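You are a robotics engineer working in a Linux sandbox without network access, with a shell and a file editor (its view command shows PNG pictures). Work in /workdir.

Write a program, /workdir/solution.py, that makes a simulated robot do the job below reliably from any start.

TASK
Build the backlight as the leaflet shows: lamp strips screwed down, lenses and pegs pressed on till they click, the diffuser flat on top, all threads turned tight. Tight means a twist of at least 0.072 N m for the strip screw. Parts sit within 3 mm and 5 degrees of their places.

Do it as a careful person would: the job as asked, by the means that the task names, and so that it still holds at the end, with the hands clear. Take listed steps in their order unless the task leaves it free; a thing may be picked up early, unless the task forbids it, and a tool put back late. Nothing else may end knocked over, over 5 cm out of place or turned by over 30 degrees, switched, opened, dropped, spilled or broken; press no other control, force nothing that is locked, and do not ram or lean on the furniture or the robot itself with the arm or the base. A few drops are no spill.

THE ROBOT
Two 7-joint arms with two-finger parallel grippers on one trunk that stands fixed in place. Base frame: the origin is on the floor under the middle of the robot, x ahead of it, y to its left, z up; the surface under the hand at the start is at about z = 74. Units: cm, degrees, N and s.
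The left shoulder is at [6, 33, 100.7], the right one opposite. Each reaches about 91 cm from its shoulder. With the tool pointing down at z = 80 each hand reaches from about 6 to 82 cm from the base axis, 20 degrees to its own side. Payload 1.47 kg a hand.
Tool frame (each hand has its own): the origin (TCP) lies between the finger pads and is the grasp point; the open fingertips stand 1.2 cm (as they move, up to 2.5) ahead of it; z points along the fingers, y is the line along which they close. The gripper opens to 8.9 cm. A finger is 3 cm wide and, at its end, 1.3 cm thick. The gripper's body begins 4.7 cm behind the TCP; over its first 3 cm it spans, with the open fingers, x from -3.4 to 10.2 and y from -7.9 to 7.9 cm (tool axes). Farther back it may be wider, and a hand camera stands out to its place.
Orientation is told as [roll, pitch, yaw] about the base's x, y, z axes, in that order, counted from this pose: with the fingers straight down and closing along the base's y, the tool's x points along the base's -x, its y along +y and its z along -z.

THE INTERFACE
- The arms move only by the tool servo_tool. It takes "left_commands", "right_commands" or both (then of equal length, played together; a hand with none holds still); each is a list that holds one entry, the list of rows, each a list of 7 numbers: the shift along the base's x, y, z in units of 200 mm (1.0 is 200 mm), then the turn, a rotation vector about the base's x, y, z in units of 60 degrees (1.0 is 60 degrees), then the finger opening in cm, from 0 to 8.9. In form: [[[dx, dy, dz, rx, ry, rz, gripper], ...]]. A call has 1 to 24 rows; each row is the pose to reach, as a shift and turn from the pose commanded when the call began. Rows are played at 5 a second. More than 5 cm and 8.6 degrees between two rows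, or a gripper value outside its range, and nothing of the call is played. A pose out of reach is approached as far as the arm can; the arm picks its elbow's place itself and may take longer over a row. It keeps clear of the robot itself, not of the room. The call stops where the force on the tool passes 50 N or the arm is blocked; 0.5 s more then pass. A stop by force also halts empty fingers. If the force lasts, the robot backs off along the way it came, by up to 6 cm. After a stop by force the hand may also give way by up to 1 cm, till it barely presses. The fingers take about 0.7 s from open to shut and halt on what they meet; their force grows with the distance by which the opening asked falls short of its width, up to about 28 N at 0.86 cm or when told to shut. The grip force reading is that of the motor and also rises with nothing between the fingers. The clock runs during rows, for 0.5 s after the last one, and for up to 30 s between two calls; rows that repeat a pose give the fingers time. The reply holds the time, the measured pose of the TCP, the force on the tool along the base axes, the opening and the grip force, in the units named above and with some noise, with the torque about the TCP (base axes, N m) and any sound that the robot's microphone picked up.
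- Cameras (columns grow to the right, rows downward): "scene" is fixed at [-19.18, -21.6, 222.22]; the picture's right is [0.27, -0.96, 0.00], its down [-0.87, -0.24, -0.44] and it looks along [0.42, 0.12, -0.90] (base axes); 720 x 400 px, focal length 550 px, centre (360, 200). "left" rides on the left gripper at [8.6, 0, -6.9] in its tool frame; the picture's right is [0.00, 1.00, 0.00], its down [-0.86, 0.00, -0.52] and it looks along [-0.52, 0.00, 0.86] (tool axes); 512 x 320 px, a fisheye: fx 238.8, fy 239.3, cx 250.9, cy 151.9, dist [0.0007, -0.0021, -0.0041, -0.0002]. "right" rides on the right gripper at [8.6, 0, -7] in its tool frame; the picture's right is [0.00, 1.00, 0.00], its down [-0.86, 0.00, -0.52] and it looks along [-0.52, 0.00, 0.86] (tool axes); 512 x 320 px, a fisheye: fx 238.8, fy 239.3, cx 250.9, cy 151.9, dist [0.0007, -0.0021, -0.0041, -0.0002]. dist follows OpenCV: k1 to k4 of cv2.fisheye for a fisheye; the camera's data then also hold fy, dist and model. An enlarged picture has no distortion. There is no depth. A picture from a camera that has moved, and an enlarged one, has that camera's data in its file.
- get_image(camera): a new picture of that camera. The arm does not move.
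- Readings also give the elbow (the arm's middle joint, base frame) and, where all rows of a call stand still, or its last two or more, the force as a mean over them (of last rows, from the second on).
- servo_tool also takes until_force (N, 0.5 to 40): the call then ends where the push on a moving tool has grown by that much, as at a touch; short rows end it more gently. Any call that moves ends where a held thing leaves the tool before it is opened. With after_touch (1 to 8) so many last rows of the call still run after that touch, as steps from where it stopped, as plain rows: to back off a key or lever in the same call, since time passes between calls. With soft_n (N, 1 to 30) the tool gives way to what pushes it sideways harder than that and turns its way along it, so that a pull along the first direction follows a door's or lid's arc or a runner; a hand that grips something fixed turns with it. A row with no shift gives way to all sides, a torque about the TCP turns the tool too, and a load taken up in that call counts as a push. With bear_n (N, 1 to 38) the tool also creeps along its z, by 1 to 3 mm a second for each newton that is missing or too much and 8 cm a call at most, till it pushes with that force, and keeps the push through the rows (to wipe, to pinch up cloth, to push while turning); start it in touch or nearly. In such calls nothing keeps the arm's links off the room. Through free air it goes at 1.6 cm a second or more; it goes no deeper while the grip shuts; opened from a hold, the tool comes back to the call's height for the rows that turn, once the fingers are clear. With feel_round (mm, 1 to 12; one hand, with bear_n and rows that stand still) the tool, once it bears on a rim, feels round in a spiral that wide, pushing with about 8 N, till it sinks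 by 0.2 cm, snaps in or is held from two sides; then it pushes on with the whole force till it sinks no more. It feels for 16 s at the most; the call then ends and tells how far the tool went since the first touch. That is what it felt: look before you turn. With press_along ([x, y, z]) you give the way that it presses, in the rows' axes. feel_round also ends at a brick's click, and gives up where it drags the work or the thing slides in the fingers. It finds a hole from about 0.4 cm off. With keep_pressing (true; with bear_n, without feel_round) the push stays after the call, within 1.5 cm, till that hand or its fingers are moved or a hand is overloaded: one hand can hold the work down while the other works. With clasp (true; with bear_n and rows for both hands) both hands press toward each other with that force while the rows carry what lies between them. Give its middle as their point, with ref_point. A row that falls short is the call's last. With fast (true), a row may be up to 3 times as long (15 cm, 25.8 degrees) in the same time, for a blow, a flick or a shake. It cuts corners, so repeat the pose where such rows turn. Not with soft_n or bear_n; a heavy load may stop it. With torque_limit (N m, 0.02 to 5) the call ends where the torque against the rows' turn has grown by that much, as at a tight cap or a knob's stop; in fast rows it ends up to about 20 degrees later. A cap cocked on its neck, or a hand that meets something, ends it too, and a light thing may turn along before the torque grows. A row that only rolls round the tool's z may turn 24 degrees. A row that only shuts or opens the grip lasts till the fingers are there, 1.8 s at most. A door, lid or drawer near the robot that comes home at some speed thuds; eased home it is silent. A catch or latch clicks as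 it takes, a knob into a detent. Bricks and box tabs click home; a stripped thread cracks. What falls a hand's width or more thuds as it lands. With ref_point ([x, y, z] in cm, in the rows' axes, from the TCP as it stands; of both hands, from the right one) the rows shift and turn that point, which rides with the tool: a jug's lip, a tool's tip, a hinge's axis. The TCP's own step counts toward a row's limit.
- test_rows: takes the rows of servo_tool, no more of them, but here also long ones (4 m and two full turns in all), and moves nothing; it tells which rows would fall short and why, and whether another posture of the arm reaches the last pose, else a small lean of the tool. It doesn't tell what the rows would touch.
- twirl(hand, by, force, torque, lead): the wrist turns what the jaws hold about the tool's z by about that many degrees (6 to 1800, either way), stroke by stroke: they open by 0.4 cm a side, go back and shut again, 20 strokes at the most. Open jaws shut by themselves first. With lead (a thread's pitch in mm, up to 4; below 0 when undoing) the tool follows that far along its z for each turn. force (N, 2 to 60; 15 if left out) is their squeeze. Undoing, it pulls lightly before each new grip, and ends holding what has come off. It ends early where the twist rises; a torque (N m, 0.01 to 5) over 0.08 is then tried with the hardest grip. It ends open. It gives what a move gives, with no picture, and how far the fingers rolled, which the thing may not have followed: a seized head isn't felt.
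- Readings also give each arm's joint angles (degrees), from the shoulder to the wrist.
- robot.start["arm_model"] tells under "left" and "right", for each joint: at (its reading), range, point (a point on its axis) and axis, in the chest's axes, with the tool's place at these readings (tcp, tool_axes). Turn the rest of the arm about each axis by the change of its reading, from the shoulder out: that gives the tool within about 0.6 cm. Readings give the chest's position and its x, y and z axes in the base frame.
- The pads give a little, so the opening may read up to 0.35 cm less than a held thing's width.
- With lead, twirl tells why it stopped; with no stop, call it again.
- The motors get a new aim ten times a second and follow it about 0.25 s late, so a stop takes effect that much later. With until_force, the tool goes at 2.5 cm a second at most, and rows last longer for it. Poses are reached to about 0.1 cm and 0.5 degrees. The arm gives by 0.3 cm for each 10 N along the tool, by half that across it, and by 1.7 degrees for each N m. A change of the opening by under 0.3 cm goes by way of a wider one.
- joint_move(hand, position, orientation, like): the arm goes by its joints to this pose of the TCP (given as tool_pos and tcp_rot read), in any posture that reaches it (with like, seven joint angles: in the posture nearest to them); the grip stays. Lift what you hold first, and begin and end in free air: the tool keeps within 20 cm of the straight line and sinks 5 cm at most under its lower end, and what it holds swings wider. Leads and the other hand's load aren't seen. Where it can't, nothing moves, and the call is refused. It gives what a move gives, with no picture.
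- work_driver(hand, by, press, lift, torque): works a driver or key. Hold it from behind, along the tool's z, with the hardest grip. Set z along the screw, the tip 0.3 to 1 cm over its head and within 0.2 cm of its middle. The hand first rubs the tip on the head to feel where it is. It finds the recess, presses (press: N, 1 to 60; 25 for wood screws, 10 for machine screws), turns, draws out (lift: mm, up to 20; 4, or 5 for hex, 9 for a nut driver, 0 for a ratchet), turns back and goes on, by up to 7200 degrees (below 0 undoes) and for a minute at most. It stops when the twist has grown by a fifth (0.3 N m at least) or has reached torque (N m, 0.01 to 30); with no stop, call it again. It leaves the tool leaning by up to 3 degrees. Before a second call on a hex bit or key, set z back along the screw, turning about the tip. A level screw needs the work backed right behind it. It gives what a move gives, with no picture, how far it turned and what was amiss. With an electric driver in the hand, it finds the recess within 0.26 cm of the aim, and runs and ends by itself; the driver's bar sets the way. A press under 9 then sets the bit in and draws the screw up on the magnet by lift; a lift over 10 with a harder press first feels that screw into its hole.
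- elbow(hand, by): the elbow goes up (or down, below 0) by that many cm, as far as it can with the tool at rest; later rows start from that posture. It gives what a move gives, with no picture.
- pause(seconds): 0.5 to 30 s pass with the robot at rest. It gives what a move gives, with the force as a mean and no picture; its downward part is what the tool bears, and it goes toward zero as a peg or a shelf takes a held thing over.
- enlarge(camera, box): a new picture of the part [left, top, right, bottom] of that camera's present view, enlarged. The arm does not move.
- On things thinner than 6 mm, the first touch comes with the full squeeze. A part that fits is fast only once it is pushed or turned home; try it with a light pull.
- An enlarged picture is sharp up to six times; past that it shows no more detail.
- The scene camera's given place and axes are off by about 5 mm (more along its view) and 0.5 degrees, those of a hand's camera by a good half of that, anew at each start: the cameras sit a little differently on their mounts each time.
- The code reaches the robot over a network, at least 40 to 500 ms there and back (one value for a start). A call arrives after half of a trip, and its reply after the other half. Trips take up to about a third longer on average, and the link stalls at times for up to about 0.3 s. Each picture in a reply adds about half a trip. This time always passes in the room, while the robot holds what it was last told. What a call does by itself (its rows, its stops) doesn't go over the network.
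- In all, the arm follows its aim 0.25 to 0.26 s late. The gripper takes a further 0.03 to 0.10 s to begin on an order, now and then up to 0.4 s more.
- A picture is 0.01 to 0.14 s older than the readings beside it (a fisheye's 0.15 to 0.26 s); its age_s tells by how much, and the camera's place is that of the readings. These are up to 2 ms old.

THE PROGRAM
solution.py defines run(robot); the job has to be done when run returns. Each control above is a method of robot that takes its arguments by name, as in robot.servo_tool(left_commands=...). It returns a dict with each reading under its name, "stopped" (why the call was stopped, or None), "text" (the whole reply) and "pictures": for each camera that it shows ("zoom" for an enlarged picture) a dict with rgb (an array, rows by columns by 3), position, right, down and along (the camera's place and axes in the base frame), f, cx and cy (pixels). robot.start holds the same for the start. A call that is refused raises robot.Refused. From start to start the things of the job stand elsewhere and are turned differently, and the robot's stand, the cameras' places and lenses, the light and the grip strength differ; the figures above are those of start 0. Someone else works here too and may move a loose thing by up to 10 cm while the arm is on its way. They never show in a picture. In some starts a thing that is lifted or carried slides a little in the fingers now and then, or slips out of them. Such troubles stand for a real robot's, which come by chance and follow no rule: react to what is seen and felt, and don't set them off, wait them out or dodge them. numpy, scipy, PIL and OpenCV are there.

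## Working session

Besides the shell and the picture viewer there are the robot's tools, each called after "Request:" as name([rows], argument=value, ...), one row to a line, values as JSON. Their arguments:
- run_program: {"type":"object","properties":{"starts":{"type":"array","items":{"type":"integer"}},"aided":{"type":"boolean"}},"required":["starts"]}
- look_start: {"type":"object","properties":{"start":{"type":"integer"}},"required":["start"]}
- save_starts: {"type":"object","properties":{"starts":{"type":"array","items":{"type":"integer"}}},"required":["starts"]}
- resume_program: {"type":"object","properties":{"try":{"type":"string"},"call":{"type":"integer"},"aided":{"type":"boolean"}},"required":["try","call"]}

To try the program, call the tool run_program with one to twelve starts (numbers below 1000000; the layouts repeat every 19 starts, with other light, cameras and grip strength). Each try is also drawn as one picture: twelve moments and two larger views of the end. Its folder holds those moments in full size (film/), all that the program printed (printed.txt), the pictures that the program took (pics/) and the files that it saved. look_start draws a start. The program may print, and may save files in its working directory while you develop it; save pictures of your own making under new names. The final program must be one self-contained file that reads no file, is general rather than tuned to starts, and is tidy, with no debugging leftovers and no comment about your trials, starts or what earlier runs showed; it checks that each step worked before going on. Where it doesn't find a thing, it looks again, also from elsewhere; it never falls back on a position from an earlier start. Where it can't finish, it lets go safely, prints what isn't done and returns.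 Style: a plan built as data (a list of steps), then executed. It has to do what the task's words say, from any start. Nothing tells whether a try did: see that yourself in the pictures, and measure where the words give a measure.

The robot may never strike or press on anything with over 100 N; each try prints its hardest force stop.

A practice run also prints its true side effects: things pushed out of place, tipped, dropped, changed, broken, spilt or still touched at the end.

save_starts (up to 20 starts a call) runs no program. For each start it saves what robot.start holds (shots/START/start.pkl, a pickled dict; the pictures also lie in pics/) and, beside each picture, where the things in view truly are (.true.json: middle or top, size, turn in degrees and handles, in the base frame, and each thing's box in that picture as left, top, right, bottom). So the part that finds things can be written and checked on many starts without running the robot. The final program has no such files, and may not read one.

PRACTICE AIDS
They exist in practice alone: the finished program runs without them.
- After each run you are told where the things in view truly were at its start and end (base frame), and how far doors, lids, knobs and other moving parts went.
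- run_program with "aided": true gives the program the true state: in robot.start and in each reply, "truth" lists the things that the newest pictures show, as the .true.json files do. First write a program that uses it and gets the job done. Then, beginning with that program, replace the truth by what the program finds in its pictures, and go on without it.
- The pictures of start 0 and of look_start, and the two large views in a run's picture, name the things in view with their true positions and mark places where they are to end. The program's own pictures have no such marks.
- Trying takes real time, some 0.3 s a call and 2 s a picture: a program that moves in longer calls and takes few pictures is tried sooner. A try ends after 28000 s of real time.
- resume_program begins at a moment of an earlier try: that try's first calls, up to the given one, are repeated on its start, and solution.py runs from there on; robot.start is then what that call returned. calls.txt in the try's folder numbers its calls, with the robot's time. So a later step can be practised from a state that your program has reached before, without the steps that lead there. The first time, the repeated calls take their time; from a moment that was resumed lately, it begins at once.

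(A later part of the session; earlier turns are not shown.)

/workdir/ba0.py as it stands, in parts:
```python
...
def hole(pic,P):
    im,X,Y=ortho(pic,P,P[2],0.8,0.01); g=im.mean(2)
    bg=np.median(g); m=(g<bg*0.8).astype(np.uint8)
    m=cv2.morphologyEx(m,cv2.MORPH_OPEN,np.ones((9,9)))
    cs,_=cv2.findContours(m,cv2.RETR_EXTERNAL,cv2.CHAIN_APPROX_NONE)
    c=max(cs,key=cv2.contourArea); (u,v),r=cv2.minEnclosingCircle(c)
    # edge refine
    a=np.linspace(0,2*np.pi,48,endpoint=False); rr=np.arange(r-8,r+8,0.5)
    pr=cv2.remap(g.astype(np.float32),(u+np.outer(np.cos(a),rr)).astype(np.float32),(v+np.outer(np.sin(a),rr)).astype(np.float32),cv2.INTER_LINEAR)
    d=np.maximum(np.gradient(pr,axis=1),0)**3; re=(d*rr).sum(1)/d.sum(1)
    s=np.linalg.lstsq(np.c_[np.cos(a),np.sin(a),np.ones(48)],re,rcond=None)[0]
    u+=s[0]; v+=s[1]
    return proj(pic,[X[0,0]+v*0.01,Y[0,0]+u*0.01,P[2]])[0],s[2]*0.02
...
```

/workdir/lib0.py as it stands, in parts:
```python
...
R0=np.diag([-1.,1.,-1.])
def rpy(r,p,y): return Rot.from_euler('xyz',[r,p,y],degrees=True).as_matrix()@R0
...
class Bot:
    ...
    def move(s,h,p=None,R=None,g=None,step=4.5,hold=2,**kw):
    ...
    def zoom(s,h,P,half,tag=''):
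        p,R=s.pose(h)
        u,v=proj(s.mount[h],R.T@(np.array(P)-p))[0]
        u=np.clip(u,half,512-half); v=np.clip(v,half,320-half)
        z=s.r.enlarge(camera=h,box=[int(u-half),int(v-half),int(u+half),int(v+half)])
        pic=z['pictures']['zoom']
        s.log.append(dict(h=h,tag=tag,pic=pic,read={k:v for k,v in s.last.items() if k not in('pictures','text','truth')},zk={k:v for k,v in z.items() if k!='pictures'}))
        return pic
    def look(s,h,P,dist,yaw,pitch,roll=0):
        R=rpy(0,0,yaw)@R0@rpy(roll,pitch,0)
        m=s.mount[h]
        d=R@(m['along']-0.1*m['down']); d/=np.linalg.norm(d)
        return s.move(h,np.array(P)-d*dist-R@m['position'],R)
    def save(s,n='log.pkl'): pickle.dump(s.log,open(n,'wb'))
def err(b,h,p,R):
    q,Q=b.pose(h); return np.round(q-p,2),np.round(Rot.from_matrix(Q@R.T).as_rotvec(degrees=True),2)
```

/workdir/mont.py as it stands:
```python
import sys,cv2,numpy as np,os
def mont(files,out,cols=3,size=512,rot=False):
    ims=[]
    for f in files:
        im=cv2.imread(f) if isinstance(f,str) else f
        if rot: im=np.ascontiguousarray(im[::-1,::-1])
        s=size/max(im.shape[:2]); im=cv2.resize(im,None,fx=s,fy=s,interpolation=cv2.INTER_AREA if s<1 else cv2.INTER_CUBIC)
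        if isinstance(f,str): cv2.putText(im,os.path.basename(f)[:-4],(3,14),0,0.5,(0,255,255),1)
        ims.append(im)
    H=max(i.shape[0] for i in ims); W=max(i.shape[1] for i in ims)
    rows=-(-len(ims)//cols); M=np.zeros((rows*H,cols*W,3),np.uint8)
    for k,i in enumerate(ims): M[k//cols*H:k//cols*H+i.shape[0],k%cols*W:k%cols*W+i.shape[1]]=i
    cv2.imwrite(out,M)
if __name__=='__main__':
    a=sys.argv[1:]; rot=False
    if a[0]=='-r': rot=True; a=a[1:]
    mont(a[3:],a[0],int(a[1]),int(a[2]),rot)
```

```bash
cd /workdir; sed -i 's/ortho(pic,P,P\[2\],0.8,0.01)/ortho(pic,P,P[2],1.3,0.01)/; s/m=(g<bg\*0.8)/m=(g<cv2.medianBlur(g.astype(np.uint8),121)*0.85)/; s/P0=np.array(\(.*\))$/P0=np.array(\1)/' ba0.py; python3 ba0.py
```

```text
dict_keys(['stopped', 'text', '3.10 times; it has an f, cx and cy of its own'])
[0.519   nan 0.517 0.518] [ 0.07  3.69 10.45] [-24.37 -24.44  87.6 ]
[0.518 0.52    nan 0.522] [ 0.04  3.81 10.48] [-24.25 -24.45  87.54]
[0.513 0.511 0.503 0.513] [ 0.06  3.83 10.5 ] [-24.33 -24.31  87.59]
[0.517 0.513   nan 0.517] [ 0.09  3.77 10.49] [-24.35 -24.38  87.57]
[0.517 0.487 0.517 0.517] [ 0.09  3.72 10.49] [-24.38 -24.46  87.5 ]
[0.516   nan 0.512 0.514] [-0.02  3.66 10.47] [-24.35 -24.43  87.56]
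[0.515 0.516 0.516   nan] [-1.000e-02  3.690e+00  1.043e+01] [-24.46 -24.34  87.51]
[0.519 0.519 0.518   nan] [-0.09  3.76 10.49] [-24.39 -24.37  87.54]/workdir/ba0.py:21: RuntimeWarning: invalid value encountered in divide
  d=np.maximum(np.gradient(pr,axis=1),0)**3; re=(d*rr).sum(1)/d.sum(1)
Traceback (most recent call last):
  File "/workdir/ba0.py", line 41, in <module>
    s=least_squares(res,np.r_[np.zeros(6),P0.ravel()])
ValueError: Residuals are not finite in the initial point.
```

```bash
cd /workdir; sed -i 's/axis=1),0)\*\*3;/axis=1),1e-3)**3;/' ba0.py; python3 ba0.py
cat lib0.py > solution.py; cat >> solution.py <<'EOF'
def run(robot):
    b=Bot(robot); h='right'; f=open('out.txt','w')
    R=rpy(0,0,-90); p=np.array([42,-6,85.])
    def show(t): print(t,*err(b,h,p,R),b.last['time'],b.last['right_joint angles'],file=f)
    def rel(d,n=1,hold=1):
        b.last=robot.servo_tool(right_commands=[[[*(np.array(d)*min(1,(i+1)/n)/20),0,0,0,8.9] for i in range(n+hold)]]); show(d)
    b.move(h,p,R,hold=0); show('move')
    for k in range(5): b.last=robot.pause(seconds=0.5); show('pause')
    for k in range(3): rel([0,0,0])
    for k in range(8): rel([0.03,0,0])
    for k in range(3): b.last=robot.pause(seconds=0.5); show('pause')
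    for k in range(8): rel([-0.03,0,0])
    for k in range(3): b.last=robot.pause(seconds=0.5); show('pause')
    for k in range(4): rel([0,0,-1],2,4)
    for k in range(3): b.last=robot.pause(seconds=0.5); show('pause')
    for k in range(4): rel([0,0,1],2,4)
    for k in range(3): b.last=robot.pause(seconds=1.5); show('pause')
    print(robot.test_rows(right_commands=[[[0,0,0,0,0,2,8.9],[0,0,0,0,0,2.5,8.9],[2,0,0,0,0,0,8.9]]]),file=f)
    f.close()
EOF
```

```text
dict_keys(['stopped', 'text', '3.10 times; it has an f, cx and cy of its own'])
[0.519 0.422 0.517 0.518] [ 0.07  3.69 10.45] [-24.37 -24.44  87.6 ]
[0.518 0.52  0.515 0.522] [ 0.04  3.81 10.48] [-24.25 -24.45  87.54]
[0.513 0.511 0.503 0.513] [ 0.06  3.83 10.5 ] [-24.33 -24.31  87.59]
[0.517 0.513 0.519 0.517] [ 0.09  3.77 10.49] [-24.35 -24.38  87.57]
[0.517 0.487 0.517 0.517] [ 0.09  3.72 10.49] [-24.38 -24.46  87.5 ]
[0.516 0.447 0.512 0.514] [-0.02  3.66 10.47] [-24.35 -24.43  87.56]
[0.515 0.516 0.516 0.47 ] [-1.000e-02  3.690e+00  1.043e+01] [-24.46 -24.34  87.51]
[0.519 0.519 0.518 0.517] [-0.09  3.76 10.49] [-24.39 -24.37  87.54]
right [-0.214 -0.38   0.18   0.09  -0.093  0.499] 
 [[ 37.856  -6.026  74.99 ]
 [ 46.835  -6.102  74.976]
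 [ 42.387  -1.57   74.998]
 [ 42.312 -10.558  74.988]] 0.009126765050462513
[0.01171058 0.01285731 0.05996876 0.03260918 0.0387681  0.24185728
 0.01227523 0.01878336 0.01054987]
[[-0.006  0.001 -0.013  0.021 -0.02  -0.007 -0.005 -0.005]
 [-0.002  0.008  0.005 -0.008  0.009  0.008  0.001  0.003]
 [-0.001  0.001  0.008  0.    -0.002  0.006 -0.003  0.001]
 [ 0.001 -0.     0.012 -0.015 -0.002 -0.007  0.009 -0.001]
 [-0.002 -0.006 -0.002  0.015  0.008 -0.002 -0.003 -0.002]
 [-0.003 -0.015  0.003 -0.005 -0.01  -0.011 -0.004 -0.019]
 [ 0.005  0.013  0.01   0.001  0.012  0.018  0.013  0.027]
 [-0.002 -0.006 -0.011  0.001 -0.006 -0.011 -0.001 -0.007]]
[0.505 0.494 0.503 0.5  ] [ 0.06  3.8  10.46] [-23.92 -24.47  87.55]
[0.523 0.514 0.518 0.521] [ 0.02  3.76 10.43] [-24.49 -24.4   87.5 ]
[0.497 0.505 0.507 0.494] [-1.000e-02  3.750e+00  1.042e+01] [-24.42 -24.41  87.52]
[0.497 0.507 0.505 0.5  ] [-0.02  3.75 10.45] [-24.45 -24.44  87.53]
[0.519 0.519 0.522 0.515] [ 0.03  3.72 10.45] [-24.47 -24.44  87.57]
[0.517 0.509 0.514 0.512] [1.000e-02 3.760e+00 1.045e+01] [-24.34 -24.5   87.71]
left [-0.023  0.038  0.834 -0.023 -0.036  0.047] 
 [[ 37.843  -6.024  74.835]
 [ 46.738  -6.04   74.83 ]
 [ 42.298  -1.58   74.822]
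 [ 42.277 -10.474  74.859]] 0.016474212353000957
[0.03685896 0.03180512 0.05964041 0.08618424 0.08169546 0.1732113
 0.01436485 0.01497953 0.0363668 ]
[[ 0.013  0.013  0.002 -0.011 -0.003 -0.003  0.017  0.001]
 [ 0.005  0.031  0.011  0.043  0.009  0.032  0.01   0.049]
 [ 0.003  0.01  -0.011  0.007  0.001  0.016 -0.012  0.001]
 [ 0.001 -0.014 -0.006 -0.008  0.006 -0.011 -0.017 -0.01 ]
 [-0.016 -0.033  0.003 -0.024  0.    -0.035 -0.013 -0.024]
 [-0.007 -0.011  0.002 -0.006 -0.001 -0.014 -0.001 -0.002]]
```

Request:
run_program(starts=[4])

```text
start 4: the program ran to its end; ended at 74 s after 46 calls; force stops 0; side effects: none; picture: runs/006_start4/film.png
truly, at the start (base frame, cm): backlight pan middle [42.3, -6.0, 76.0], turned -90.0 degrees; diffuser plate middle [45.0, -39.0, 77.1], turned -180.0 degrees; lamp strip middle [44.8, 35.7, 76.1], turned 0.0 degrees; lamp strip middle [44.8, 32.3, 76.1], turned 0.0 degrees; lamp lens middle [57.6, 30.3, 74.8], turned 156.0 degrees; lamp lens middle [27.9, 3.4, 74.4], turned 29.0 degrees; lamp lens middle [43.6, 23.0, 74.8], turned 2.0 degrees; lamp lens middle [35.8, 27.7, 74.8], turned 19.0 degrees; lamp lens middle [59.5, 5.4, 74.4], turned -29.0 degrees; lamp lens middle [43.8, 27.1, 74.8], turned 162.0 degrees; lamp lens middle [40.3, 23.5, 74.8], turned 90.0 degrees; lamp lens middle [41.2, 40.8, 74.4], turned -108.0 degrees; support peg middle [60.0, 15.4, 76.2], turned -9.0 degrees; support peg middle [62.8, 29.3, 75.4], turned 51.0 degrees; support peg middle [30.4, 16.8, 75.8], turned 127.0 degrees; support peg middle [56.9, 9.4, 75.4], turned 91.0 degrees
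truly, at the end (base frame, cm): backlight pan middle [42.3, -6.0, 76.0], turned -90.0 degrees; diffuser plate middle [45.0, -39.0, 77.1], turned -180.0 degrees; lamp strip middle [44.8, 35.7, 76.1], turned 0.0 degrees; lamp strip middle [44.8, 32.3, 76.1], turned 0.0 degrees; strip screw middle [59.2, 12.2, 74.5], turned -1.0 degrees; lamp lens middle [57.6, 30.3, 74.8], turned 156.0 degrees; lamp lens middle [27.9, 3.4, 74.4], turned 29.0 degrees; lamp lens middle [43.6, 23.0, 74.8], turned 2.0 degrees; lamp lens middle [35.8, 27.7, 74.8], turned 19.0 degrees; lamp lens middle [59.5, 5.4, 74.4], turned -29.0 degrees; lamp lens middle [43.8, 27.1, 74.8], turned 162.0 degrees; lamp lens middle [40.3, 23.5, 74.8], turned 90.0 degrees; lamp lens middle [41.2, 40.8, 74.4], turned -108.0 degrees; support peg middle [60.0, 15.4, 76.2], turned -9.0 degrees; support peg middle [62.8, 29.3, 75.4], turned 51.0 degrees; support peg middle [30.4, 16.8, 75.8], turned 127.0 degrees
```

```bash
cd /workdir; cat runs/006_start4/out.txt
```

```text
move [-0.14 -0.19  0.04] [-0.1  0.2 -0.3] 3.0 [29.6, 5.7, 7.2, 131.0, -1.0, 43.6, -52.2]
pause [-0.12 -0.19  0.07] [-0.1  0.1 -0.1] 4.3 [29.6, 5.7, 7.2, 131.0, -1.0, 43.6, -52.5]
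pause [-0.13 -0.19  0.07] [-0.1  0.2 -0.1] 5.7 [29.6, 5.7, 7.2, 131.0, -1.0, 43.6, -52.5]
pause [-0.13 -0.19  0.07] [-0.1  0.2 -0.1] 7.1 [29.6, 5.7, 7.2, 131.0, -1.0, 43.6, -52.5]
pause [-0.13 -0.19  0.07] [-0.1  0.2 -0.1] 8.5 [29.6, 5.7, 7.2, 131.0, -1.0, 43.6, -52.5]
pause [-0.13 -0.19  0.07] [-0.1  0.2 -0.1] 10.0 [29.6, 5.7, 7.2, 131.0, -1.0, 43.6, -52.5]
[0, 0, 0] [-0.13 -0.19  0.07] [-0.1  0.2 -0.1] 11.3 [29.6, 5.7, 7.2, 131.0, -1.0, 43.6, -52.5]
[0, 0, 0] [-0.13 -0.19  0.07] [-0.1  0.2 -0.1] 12.6 [29.6, 5.7, 7.2, 131.0, -1.0, 43.6, -52.5]
[0, 0, 0] [-0.13 -0.19  0.07] [-0.1  0.2 -0.1] 13.9 [29.6, 5.7, 7.2, 131.0, -1.0, 43.6, -52.5]
[0.03, 0, 0] [ 0.02 -0.13  0.07] [-0.1  0.2 -0.1] 15.2 [29.5, 5.9, 7.2, 130.7, -1.0, 43.6, -52.5]
[0.03, 0, 0] [ 0.   -0.16 -0.03] [-0.1  0.2 -0.1] 16.5 [29.5, 6.0, 7.2, 130.8, -1.0, 43.4, -52.5]
[0.03, 0, 0] [ 0.03 -0.05 -0.03] [-0.1  0.2 -0.1] 17.8 [29.6, 6.1, 7.3, 130.6, -1.1, 43.5, -52.4]
[0.03, 0, 0] [ 0.12 -0.09 -0.02] [-0.1  0.2 -0.1] 19.2 [29.5, 6.2, 7.2, 130.5, -1.1, 43.5, -52.5]
[0.03, 0, 0] [ 0.12 -0.09 -0.02] [-0.1  0.2 -0.1] 20.5 [29.5, 6.2, 7.2, 130.5, -1.1, 43.5, -52.5]
[0.03, 0, 0] [ 0.12 -0.09 -0.02] [-0.1  0.2 -0.1] 21.9 [29.5, 6.2, 7.2, 130.5, -1.1, 43.5, -52.5]
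[0.03, 0, 0] [ 0.19 -0.01 -0.03] [-0.1  0.2 -0.1] 23.2 [29.6, 6.4, 7.2, 130.3, -1.1, 43.6, -52.4]
[0.03, 0, 0] [ 0.31  0.04 -0.03] [-0.1  0.2 -0.1] 24.6 [29.5, 6.6, 7.2, 130.0, -1.2, 43.6, -52.4]
pause [ 0.31  0.04 -0.03] [-0.1  0.1 -0.1] 26.0 [29.5, 6.6, 7.2, 130.0, -1.2, 43.6, -52.4]
pause [ 0.31  0.04 -0.03] [-0.1  0.2 -0.1] 27.4 [29.5, 6.6, 7.2, 130.0, -1.1, 43.6, -52.4]
pause [ 0.31  0.04 -0.03] [-0.1  0.2 -0.1] 28.9 [29.5, 6.6, 7.2, 130.0, -1.2, 43.6, -52.4]
[-0.03, 0, 0] [ 0.25 -0.06 -0.03] [-0.1  0.1 -0.1] 30.2 [29.5, 6.4, 7.2, 130.2, -1.1, 43.6, -52.5]
[-0.03, 0, 0] [ 0.15  0.   -0.03] [-0.1  0.2 -0.1] 31.5 [29.5, 6.4, 7.3, 130.3, -1.1, 43.5, -52.4]
[-0.03, 0, 0] [ 0.16 -0.01 -0.03] [-0.1  0.2 -0.1] 32.8 [29.5, 6.4, 7.2, 130.3, -1.1, 43.6, -52.4]
[-0.03, 0, 0] [ 0.12 -0.12 -0.04] [-0.1  0.2 -0.1] 34.2 [29.5, 6.2, 7.2, 130.5, -1.1, 43.5, -52.5]
[-0.03, 0, 0] [ 0.12 -0.11 -0.04] [-0.1  0.2 -0.1] 35.6 [29.5, 6.2, 7.2, 130.5, -1.1, 43.5, -52.5]
[-0.03, 0, 0] [ 0.12 -0.11 -0.04] [-0.1  0.2 -0.1] 36.9 [29.5, 6.2, 7.2, 130.5, -1.1, 43.5, -52.5]
[-0.03, 0, 0] [ 0.04 -0.05 -0.02] [-0.1  0.2 -0.1] 38.3 [29.6, 6.1, 7.3, 130.6, -1.1, 43.5, -52.4]
[-0.03, 0, 0] [-0.06 -0.03 -0.03] [-0.1  0.2 -0.1] 39.7 [29.6, 6.0, 7.3, 130.7, -1.1, 43.5, -52.2]
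pause [-0.05 -0.03 -0.03] [-0.1  0.2 -0.1] 41.1 [29.6, 6.1, 7.3, 130.7, -1.1, 43.5, -52.3]
pause [-0.05 -0.03 -0.03] [-0.1  0.2 -0.1] 42.6 [29.6, 6.0, 7.3, 130.7, -1.1, 43.5, -52.3]
pause [-0.05 -0.03 -0.03] [-0.1  0.2 -0.1] 44.0 [29.6, 6.0, 7.3, 130.7, -1.1, 43.5, -52.3]
[0, 0, -1] [-0.05 -0.06 -1.02] [-0.1  0.2 -0.1] 46.1 [29.6, 7.2, 7.3, 131.2, -1.3, 41.8, -52.1]
[0, 0, -1] [-0.08  0.   -1.95] [-0.1  0.1 -0.1] 48.2 [29.6, 8.3, 7.3, 131.6, -1.6, 40.3, -51.8]
[0, 0, -1] [-0.11 -0.03 -2.92] [-0.1  0.2 -0.1] 50.3 [29.6, 9.5, 7.3, 132.1, -1.9, 38.7, -51.7]
[0, 0, -1] [ 0.03  0.03 -3.96] [-0.1  0.2 -0.1] 52.5 [29.6, 11.0, 7.2, 132.1, -2.2, 37.1, -51.4]
pause [ 0.02  0.03 -3.96] [-0.1  0.2 -0.1] 54.0 [29.6, 11.0, 7.2, 132.1, -2.2, 37.1, -51.4]
pause [ 0.02  0.03 -3.96] [-0.1  0.2 -0.1] 55.4 [29.6, 11.0, 7.2, 132.1, -2.2, 37.1, -51.4]
pause [ 0.02  0.03 -3.96] [-0.1  0.2 -0.1] 56.8 [29.6, 11.0, 7.2, 132.1, -2.2, 37.1, -51.4]
[0, 0, 1] [ 0.03  0.02 -2.98] [-0.1  0.2 -0.1] 59.0 [29.5, 9.8, 7.4, 131.8, -1.9, 38.7, -51.6]
[0, 0, 1] [ 0.06 -0.11 -2.03] [-0.1  0.2 -0.1] 61.2 [29.3, 8.5, 7.4, 131.5, -1.7, 40.2, -52.0]
[0, 0, 1] [-0.02 -0.04 -1.05] [-0.1  0.2 -0.1] 63.3 [29.3, 7.2, 7.6, 131.2, -1.4, 41.8, -52.1]
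[0, 0, 1] [ 0.02 -0.04 -0.06] [-0.1  0.2 -0.1] 65.5 [29.2, 6.2, 7.7, 130.6, -1.1, 43.4, -52.3]
pause [ 0.02 -0.04 -0.05] [-0.1  0.2 -0.1] 67.9 [29.2, 6.2, 7.7, 130.6, -1.1, 43.4, -52.3]
pause [ 0.02 -0.04 -0.05] [-0.1  0.2 -0.1] 70.4 [29.2, 6.2, 7.7, 130.6, -1.1, 43.4, -52.3]
pause [ 0.02 -0.04 -0.05] [-0.1  0.2 -0.1] 72.8 [29.2, 6.2, 7.7, 130.6, -1.1, 43.4, -52.3]
{'stopped': None, 'text': 'right hand would fall short: row 3 (row 3: the arm is stretched; short by 9.3 cm and 34.0 degrees; no clear posture reaches the last pose from here)', 'right hand would fall short': 'row 3 (row 3: the arm is stretched; short by 9.3 cm and 34.0 degrees; no clear posture reaches the last pose from here)', 'pictures': {}}
```

```bash
cd /workdir; cat lib0.py > solution.py; cat >> solution.py <<'EOF'
def run(robot):
    b=Bot(robot)
    def go(h,P,d,y,p,r=0):
        b.look(h,P,d,y,p,r); b.last=robot.pause(seconds=0.5)
    b.move('left',[44,45,100],rpy(0,0,-30))
    for tag,P,d,y,p in (('panR',[42.3,-20,75],26,-90,25),('panR',[42.3,-20,75],26,-20,10),('panF',[34,-6,75],22,-150,20),('panF',[34,-6,75],22,-60,10)):
        go('right',P,d,y,p); b.zoom('right',P,100,tag)
    b.move('right',[40,-10,100],rpy(0,0,-90))
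    b.move('right',[42,-8,84],rpy(0,0,-90)@R0@rpy(0,-40,0)); b.last=robot.pause(seconds=0.5)
    b.zoom('right',[42,-30,76],150,'dif')
    b.move('right',[40,-10,100],rpy(0,0,-90))
    for tag,P,d,y,p in (('strip',[55,34,75.7],20,-30,25),('strip',[45,34,75.7],20,-90,25),('strip',[35,34,75.7],20,-90,25),('block',[54,25,75.4],22,-90,25),('block',[54,25,75.4],22,-30,0)):
        go('left',P,d,y,p); b.zoom('left',P,85,tag)
    b.move('left',[44,20,102],rpy(0,0,-90),g=2)
    b.move('right',[44,-3,104],rpy(0,0,30)@R0@rpy(0,-50,0)); b.last=robot.pause(seconds=0.5)
    b.move('right',[34,-2,104],rpy(0,0,60)@R0@rpy(0,-55,0)); b.last=robot.pause(seconds=0.5)
    for y in (-30,-120):
        b.move('left',[44,20,96],rpy(0,0,y),g=2); b.last=robot.pause(seconds=0.5)
        b.zoom('right',[44,20,96],30,'fing'); b.zoom('right',[44,20,104],100,'fing')
    b.save()
EOF
```

```text
(no output)
```

Request:
run_program(starts=[4])

```text
start 4: the program ran to its end; ended at 82 s after 46 calls; force stops 0; side effects: none; picture: runs/007_start4/film.png
truly, at the start (base frame, cm): backlight pan middle [42.3, -6.0, 76.0], turned -90.0 degrees; diffuser plate middle [45.0, -39.0, 77.1], turned -180.0 degrees; lamp strip middle [44.8, 35.7, 76.1], turned 0.0 degrees; lamp strip middle [44.8, 32.3, 76.1], turned 0.0 degrees; lamp lens middle [57.6, 30.3, 74.8], turned 156.0 degrees; lamp lens middle [27.9, 3.4, 74.4], turned 29.0 degrees; lamp lens middle [43.6, 23.0, 74.8], turned 2.0 degrees; lamp lens middle [35.8, 27.7, 74.8], turned 19.0 degrees; lamp lens middle [59.5, 5.4, 74.4], turned -29.0 degrees; lamp lens middle [43.8, 27.1, 74.8], turned 162.0 degrees; lamp lens middle [40.3, 23.5, 74.8], turned 90.0 degrees; lamp lens middle [41.2, 40.8, 74.4], turned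 -108.0 degrees; support peg middle [60.0, 15.4, 76.2], turned -9.0 degrees; support peg middle [62.8, 29.3, 75.4], turned 51.0 degrees; support peg middle [30.4, 16.8, 75.8], turned 127.0 degrees; support peg middle [56.9, 9.4, 75.4], turned 91.0 degrees
truly, at the end (base frame, cm): backlight pan middle [42.3, -6.0, 76.0], turned -90.0 degrees; diffuser plate middle [45.0, -39.0, 77.1], turned -180.0 degrees; lamp strip middle [44.8, 35.7, 76.1], turned 0.0 degrees; lamp strip middle [44.8, 32.3, 76.1], turned 0.0 degrees; lamp lens middle [57.6, 30.3, 74.8], turned 156.0 degrees; lamp lens middle [27.9, 3.4, 74.4], turned 29.0 degrees; lamp lens middle [43.6, 23.0, 74.8], turned 2.0 degrees; lamp lens middle [35.8, 27.7, 74.8], turned 19.0 degrees; lamp lens middle [59.5, 5.4, 74.4], turned -29.0 degrees; lamp lens middle [43.8, 27.1, 74.8], turned 162.0 degrees; lamp lens middle [40.3, 23.5, 74.8], turned 90.0 degrees; lamp lens middle [41.2, 40.8, 74.4], turned -108.0 degrees; support peg middle [60.0, 15.4, 76.2], turned -9.0 degrees; support peg middle [62.8, 29.3, 75.4], turned 51.0 degrees; support peg middle [30.4, 16.8, 75.8], turned 127.0 degrees; support peg middle [56.9, 9.4, 75.4], turned 91.0 degrees
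```

```bash
cd /workdir; cd runs/007_start4/pics; python3 /workdir/mont.py /workdir/tmp/a.png 4 400 $(ls *zoom.png)
```

```text
(no output)
```

View /workdir/tmp/a.png

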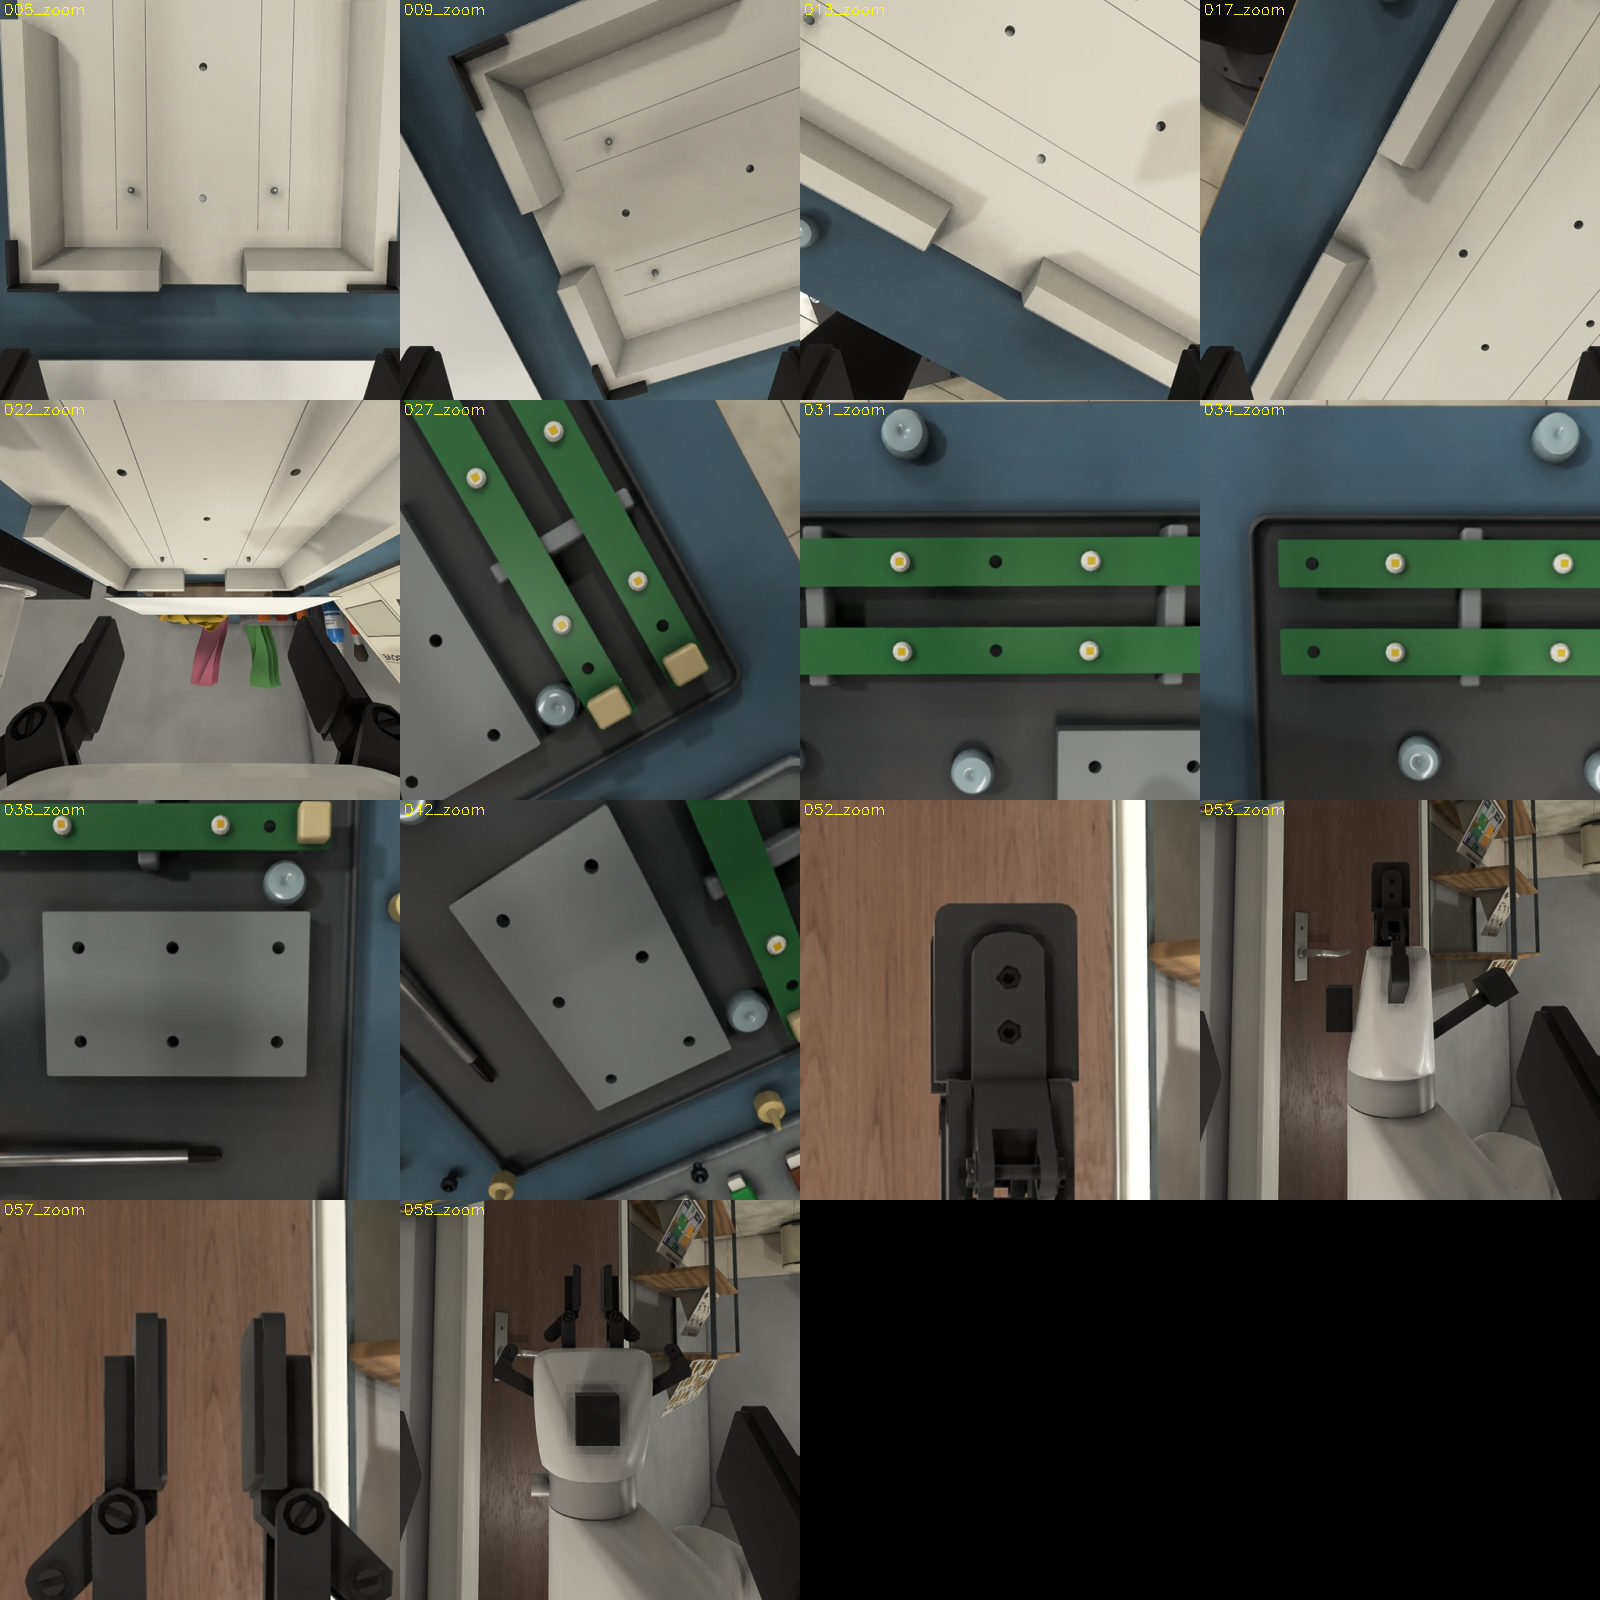

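```bash
cd /workdir; cat > meas.py <<'EOF'
import pickle,numpy as np,cv2
from lib0 import *
CAL={'right':[-0.214,-0.38,0.18,0.09,-0.093,0.499],'left':[-0.023,0.038,0.5,-0.023,-0.036,0.047]}
def fix(pic,x):
    x=np.array(x); C=np.c_[pic['right'],pic['down'],pic['along']]; C2=C@Rot.from_rotvec(x[3:6],degrees=True).as_matrix()
    return dict(pic,position=pic['position']+C@x[:3],right=C2[:,0],down=C2[:,1],along=C2[:,2])
def ray(pic,uv):
    d=pic['right']*(uv[0]-pic['cx'])/pic['f']+pic['down']*(uv[1]-pic['cy'])/pic['f']+pic['along']; return d/np.linalg.norm(d)
def onz(pic,uv,z):
    d=ray(pic,uv); return pic['position']+d*(z-pic['position'][2])/d[2]
def tri(*obs):
    A=np.zeros((3,3)); b=np.zeros(3)
    for pic,uv in obs:
        d=ray(pic,uv); M=np.eye(3)-np.outer(d,d); A+=M; b+=M@pic['position']
    return np.linalg.solve(A,b)
EOF
python3 - <<'EOF'
from meas import *
L=pickle.load(open('runs/007_start4/log.pkl','rb'))
P=[fix(l['pic'],CAL[l['h']]) for l in L]
s=512/400
def uv(k,u,v): return (np.array([u-400*(k%4),v-400*(k//4)])+0.5)*s-0.5
C=np.array([42.35,-6.06,0])
def T(n,*o): print(n,(tri(*[(P[k],uv(k,u,v)) for k,u,v in o])-C).round(2))
T('pin near',(0,131,190),(1,608.5,141.5)); T('pin far',(0,274,190.5),(1,655.5,272.5)); T('peg hole',(0,202.5,198),(1,626,213))
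T('notch top in near',(0,161,264),(1,550,200)); T('notch top out near',(0,161,291),(1,523,215));T('notch top out far',(0,244,291),(1,557,291))
T('wall inner corner top',(0,33,270),(1,486,74)); T('wall inner corner floor',(0,64,248),(1,525,90)); T('guide outer',(0,6,292),(1,449,56))
T('front notch out R',(2,928,251),(3,1378,151)); T('front notch out L',(2,1022,303),(3,1331,254))
C=np.array([44.8,32.3,0])
def Z(n,k,u,v,z): print(n,(onz(P[k],uv(k,u,v),z)-C).round(2))
T('led+10',(5,562,625),(8,220,825));T('hole+13',(5,588,668),(8,269,826)); T('led+3',(5,476,478),(6,1089,651),(8,62,825)); T('led-3',(6,902,651.5),(7,1560,653)); T('block hole',(8,278,947),(9,642,957+0) if 0 else (9,689,1041),(5,493,735))
T('block hole',(8,79,947),(9,591,866),(6,1095,767));T('block hole',(8,172.5,947),(9,642,957));T('block hole',(8,80,1042),(9,503,920))
for n,k,u,v,z in (('hole0',6,996,650.5,75.8),('led-10',7,1395,653,76.1),('hole-13',7,1313,652,75.8),('end',7,1281,652,75.8),('rail',7,1470,608,75.6),('blockcorner',8,43,912,75.6),('blockcorner',8,306,1076,75.6),('conn',8,298,824,76.6),('conn',8,330,824,76.6)): Z(n,k,u,v,z)
# fingers
for k,pts in ((10,[(935,904),(1078,904),(1078,1080),(972,932),(1045,932)]),(12,[(137,1313),(166,1313),(105,1357),(166,1488),(243,1319),(285,1313),(27,1580),(390,1580)]),(13,[(495,1345),(690,1345),(535,1360),(655,1360),(545,1470),(643,1470),(550,1510),(635,1510)]),(11,[(1372,947),(1430,947),(1348,1070),(1434,1070),(1518,988),(1327,1010)])):
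    pic=P[k]; rd=L[k]['read']; p=np.array(rd['left_tool_pos']); R=rpy(*rd['left_tcp_rot'])
    n=R[:,1] if k in(10,11) else R[:,0]
    for u,v in pts:
        d=ray(pic,uv(k,u,v)); X=pic['position']+d*((p-pic['position'])@n)/(d@n); print(k,(u,v),(R.T@(X-p)).round(2))
EOF
```

```text
pin near [ -4.47 -11.99  75.15]
pin far [  4.52 -12.05  75.14]
peg hole [ 3.000e-02 -1.250e+01  7.501e+01]
notch top in near [ -2.58 -16.56  75.71]
notch top out near [ -2.51 -18.11  76.85]
notch top out far [  2.39 -17.96  77.68]
wall inner corner top [-10.04 -16.71  77.14]
wall inner corner floor [ -8.81 -15.53  75.13]
guide outer [-11.27 -17.84  78.03]
front notch out R [-11.27   2.72  76.8 ]
front notch out L [-10.99  -2.45  78.01]
led+10 [ 9.970e+00 -2.000e-02  7.599e+01]
hole+13 [ 1.195e+01 -1.000e-02  7.583e+01]
led+3 [ 3.580e+00 -1.000e-02  7.601e+01]
led-3 [-3.62e+00 -1.00e-02  7.60e+01]
block hole [12.43 -4.8  75.48]
block hole [ 3.98 -4.8  75.41]
block hole [ 7.98 -4.79 75.38]
block hole [ 3.94 -8.82 75.32]
hole0 [-1.00e-02  0.00e+00  7.58e+01]
led-10 [-1.002e+01 -2.000e-02  7.610e+01]
hole-13 [-13.24  -0.    75.8 ]
end [-14.49   0.    75.8 ]
rail [-7.08  1.71 75.6 ]
blockcorner [ 2.59 -3.35 75.6 ]
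blockcorner [ 13.74 -10.28  75.6 ]
conn [13.  -0.2 76.6]
conn [14.25 -0.2  76.6 ]
10 (935, 904) [-1.56 -0.    2.83]
10 (1078, 904) [1.81 0.   2.8 ]
10 (1078, 1080) [ 1.73  0.   -1.37]
10 (972, 932) [-0.7   0.    2.15]
10 (1045, 932) [ 1.02 -0.    2.14]
12 (137, 1313) [-0.    1.62  2.71]
12 (166, 1313) [0.   0.94 2.71]
12 (105, 1357) [0.   2.39 1.68]
12 (166, 1488) [-0.    1.   -1.43]
12 (243, 1319) [ 0.   -0.87  2.55]
12 (285, 1313) [-0.   -1.86  2.68]
12 (27, 1580) [-0.    4.26 -3.54]
12 (390, 1580) [-0.   -4.17 -3.62]
13 (495, 1345) [ 0.    8.6  -4.43]
13 (690, 1345) [ 0.   -8.64 -4.6 ]
13 (535, 1360) [ 0.    5.07 -5.78]
13 (655, 1360) [ 0.   -5.51 -5.89]
13 (545, 1470) [  0.     4.26 -15.25]
13 (643, 1470) [  0.    -4.21 -15.33]
13 (550, 1510) [  0.     3.85 -18.6 ]
13 (635, 1510) [  0.    -3.44 -18.67]
11 (1372, 947) [-1.68  0.   -4.78]
11 (1430, 947) [ 3.45  0.   -4.83]
11 (1348, 1070) [ -3.89  -0.   -15.37]
11 (1434, 1070) [  3.56  -0.   -15.46]
11 (1518, 988) [11.12  0.   -8.51]
11 (1327, 1010) [ -5.69   0.   -10.24]
```

```bash
cd /workdir; python3 -c "
import pickle,numpy as np
for s in range(19):
    d=pickle.load(open(f'shots/{s}/start.pkl','rb'))
    print(s,d['left_joint angles'],d['left_elbow'],'|',d['right_joint angles'],d['right_elbow'], d['pictures']['left']['f'],d['pictures']['left']['rgb'].shape[:2], d['pictures']['right']['f'])
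"; python3 mont.py tmp/a.png 2 700 runs/007_start4/pics/058_zoom.png runs/007_start4/pics/022_zoom.png
```

```text
0 [-87.9, -19.4, 59.3, 106.5, 16.7, 84.0, 148.1] [10.2, 25.55, 129.16] | [25.4, 5.7, 12.3, 105.3, -1.3, 69.1, -141.9] [13.07, -28.6, 129.36] 238.8 (320, 512) 238.8
1 [-62.4, -14.1, 44.1, 120.7, 10.4, 69.8, 157.2] [7.55, 28.0, 130.12] | [37.7, -11.2, 1.5, 113.5, 0.3, 77.7, -140.9] [5.32, -33.58, 130.26] 238.8 (320, 512) 238.8
2 [39.1, -14.7, -14.3, 125.1, -3.8, 69.2, -153.4] [5.05, 35.61, 130.11] | [42.7, -7.5, -13.2, 113.4, -1.8, 74.0, -149.9] [7.84, -32.89, 130.46] 238.8 (320, 512) 238.8
3 [35.8, -6.7, -18.3, 119.9, -2.3, 66.5, -161.5] [8.21, 33.4, 130.43] | [59.2, -26.7, -21.7, 121.3, -9.6, 83.9, -139.4] [3.14, -41.69, 129.22] 238.8 (320, 512) 238.8
4 [-57.1, -23.3, 47.1, 116.5, 17.1, 80.3, 164.6] [4.64, 24.05, 128.97] | [26.8, -0.6, 5.7, 114.6, 0.1, 66.0, -147.6] [10.32, -30.25, 130.12] 238.8 (320, 512) 238.8
5 [29.6, -5.2, 0.3, 114.5, 0.0, 70.7, -150.1] [8.24, 31.6, 130.58] | [89.3, -40.6, -50.2, 119.7, -30.0, 89.1, -132.6] [9.84, -49.47, 125.3] 238.8 (320, 512) 238.8
6 [79.6, -23.1, -57.5, 123.0, -20.5, 71.1, -148.7] [8.77, 42.61, 128.66] | [69.9, -12.8, -40.4, 122.6, -8.9, 67.5, -146.3] [8.2, -36.6, 129.95] 238.8 (320, 512) 238.8
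7 [40.4, -12.1, -13.3, 115.2, -2.8, 76.6, -152.0] [5.73, 34.6, 130.48] | [61.7, -22.6, -22.8, 119.8, -8.7, 81.3, -138.3] [4.85, -40.08, 129.47] 238.8 (320, 512) 238.8
8 [75.1, -20.8, -49.7, 116.5, -16.0, 77.8, -149.1] [7.92, 41.07, 129.45] | [92.7, -36.6, -51.6, 114.0, -27.9, 90.7, -133.0] [10.75, -47.42, 126.21] 238.8 (320, 512) 238.8
9 [58.9, -34.8, -32.4, 122.0, -17.8, 88.5, -148.2] [1.64, 45.56, 127.15] | [83.3, -19.1, -49.7, 115.6, -14.8, 77.5, -141.5] [9.25, -39.67, 129.57] 238.8 (320, 512) 238.8
10 [85.2, -32.9, -63.3, 123.8, -30.2, 74.7, -145.0] [9.66, 47.28, 126.52] | [85.8, -22.8, -51.1, 115.8, -17.9, 79.4, -139.6] [9.47, -41.79, 128.76] 238.8 (320, 512) 238.8
11 [39.3, -14.2, -14.1, 123.8, -3.6, 70.1, -153.2] [5.01, 35.23, 130.38] | [66.5, -23.5, -53.7, 117.3, -19.2, 77.9, -160.6] [6.41, -42.76, 128.62] 238.8 (320, 512) 238.8
12 [83.2, -39.6, -47.4, 122.1, -28.1, 87.5, -135.4] [7.91, 49.17, 125.45] | [30.5, -4.4, 0.2, 109.8, 0.0, 74.6, -149.3] [8.7, -31.22, 130.58] 238.8 (320, 512) 238.8
13 [58.9, -26.0, -21.2, 119.6, -9.2, 84.9, -139.5] [3.28, 41.14, 129.12] | [64.5, -31.1, -36.0, 120.7, -17.7, 85.5, -145.9] [3.94, -44.77, 128.15] 238.8 (320, 512) 238.8
14 [12.1, 7.5, 16.7, 100.2, -2.2, 72.7, -150.7] [13.91, 29.89, 129.05] | [74.2, -42.6, -55.8, 129.1, -34.7, 80.3, -146.4] [5.25, -51.21, 123.85] 238.8 (320, 512) 238.8
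15 [-114.4, -30.1, 98.8, 97.2, 30.3, 79.3, 159.6] [16.9, 21.26, 125.71] | [26.0, -2.9, 5.4, 112.2, 0.3, 70.6, -148.7] [8.99, -31.02, 130.22] 238.8 (320, 512) 238.8
16 [72.7, -23.8, -42.3, 120.9, -16.2, 77.7, -143.5] [6.81, 41.92, 128.94] | [91.1, -38.5, -51.0, 116.9, -28.9, 89.8, -132.7] [10.28, -48.48, 125.67] 238.8 (320, 512) 238.8
17 [37.8, -13.9, -0.2, 112.9, -0.1, 80.9, -142.4] [4.62, 34.32, 130.53] | [89.8, -46.9, -54.0, 118.3, -36.2, 93.1, -135.7] [10.34, -52.25, 122.8] 238.8 (320, 512) 238.8
18 [36.7, -24.8, -16.4, 126.6, -7.0, 77.4, -156.7] [0.55, 38.77, 129.4] | [81.2, -29.9, -46.2, 115.9, -21.2, 86.1, -139.5] [7.89, -44.78, 127.96] 238.8 (320, 512) 238.8
```

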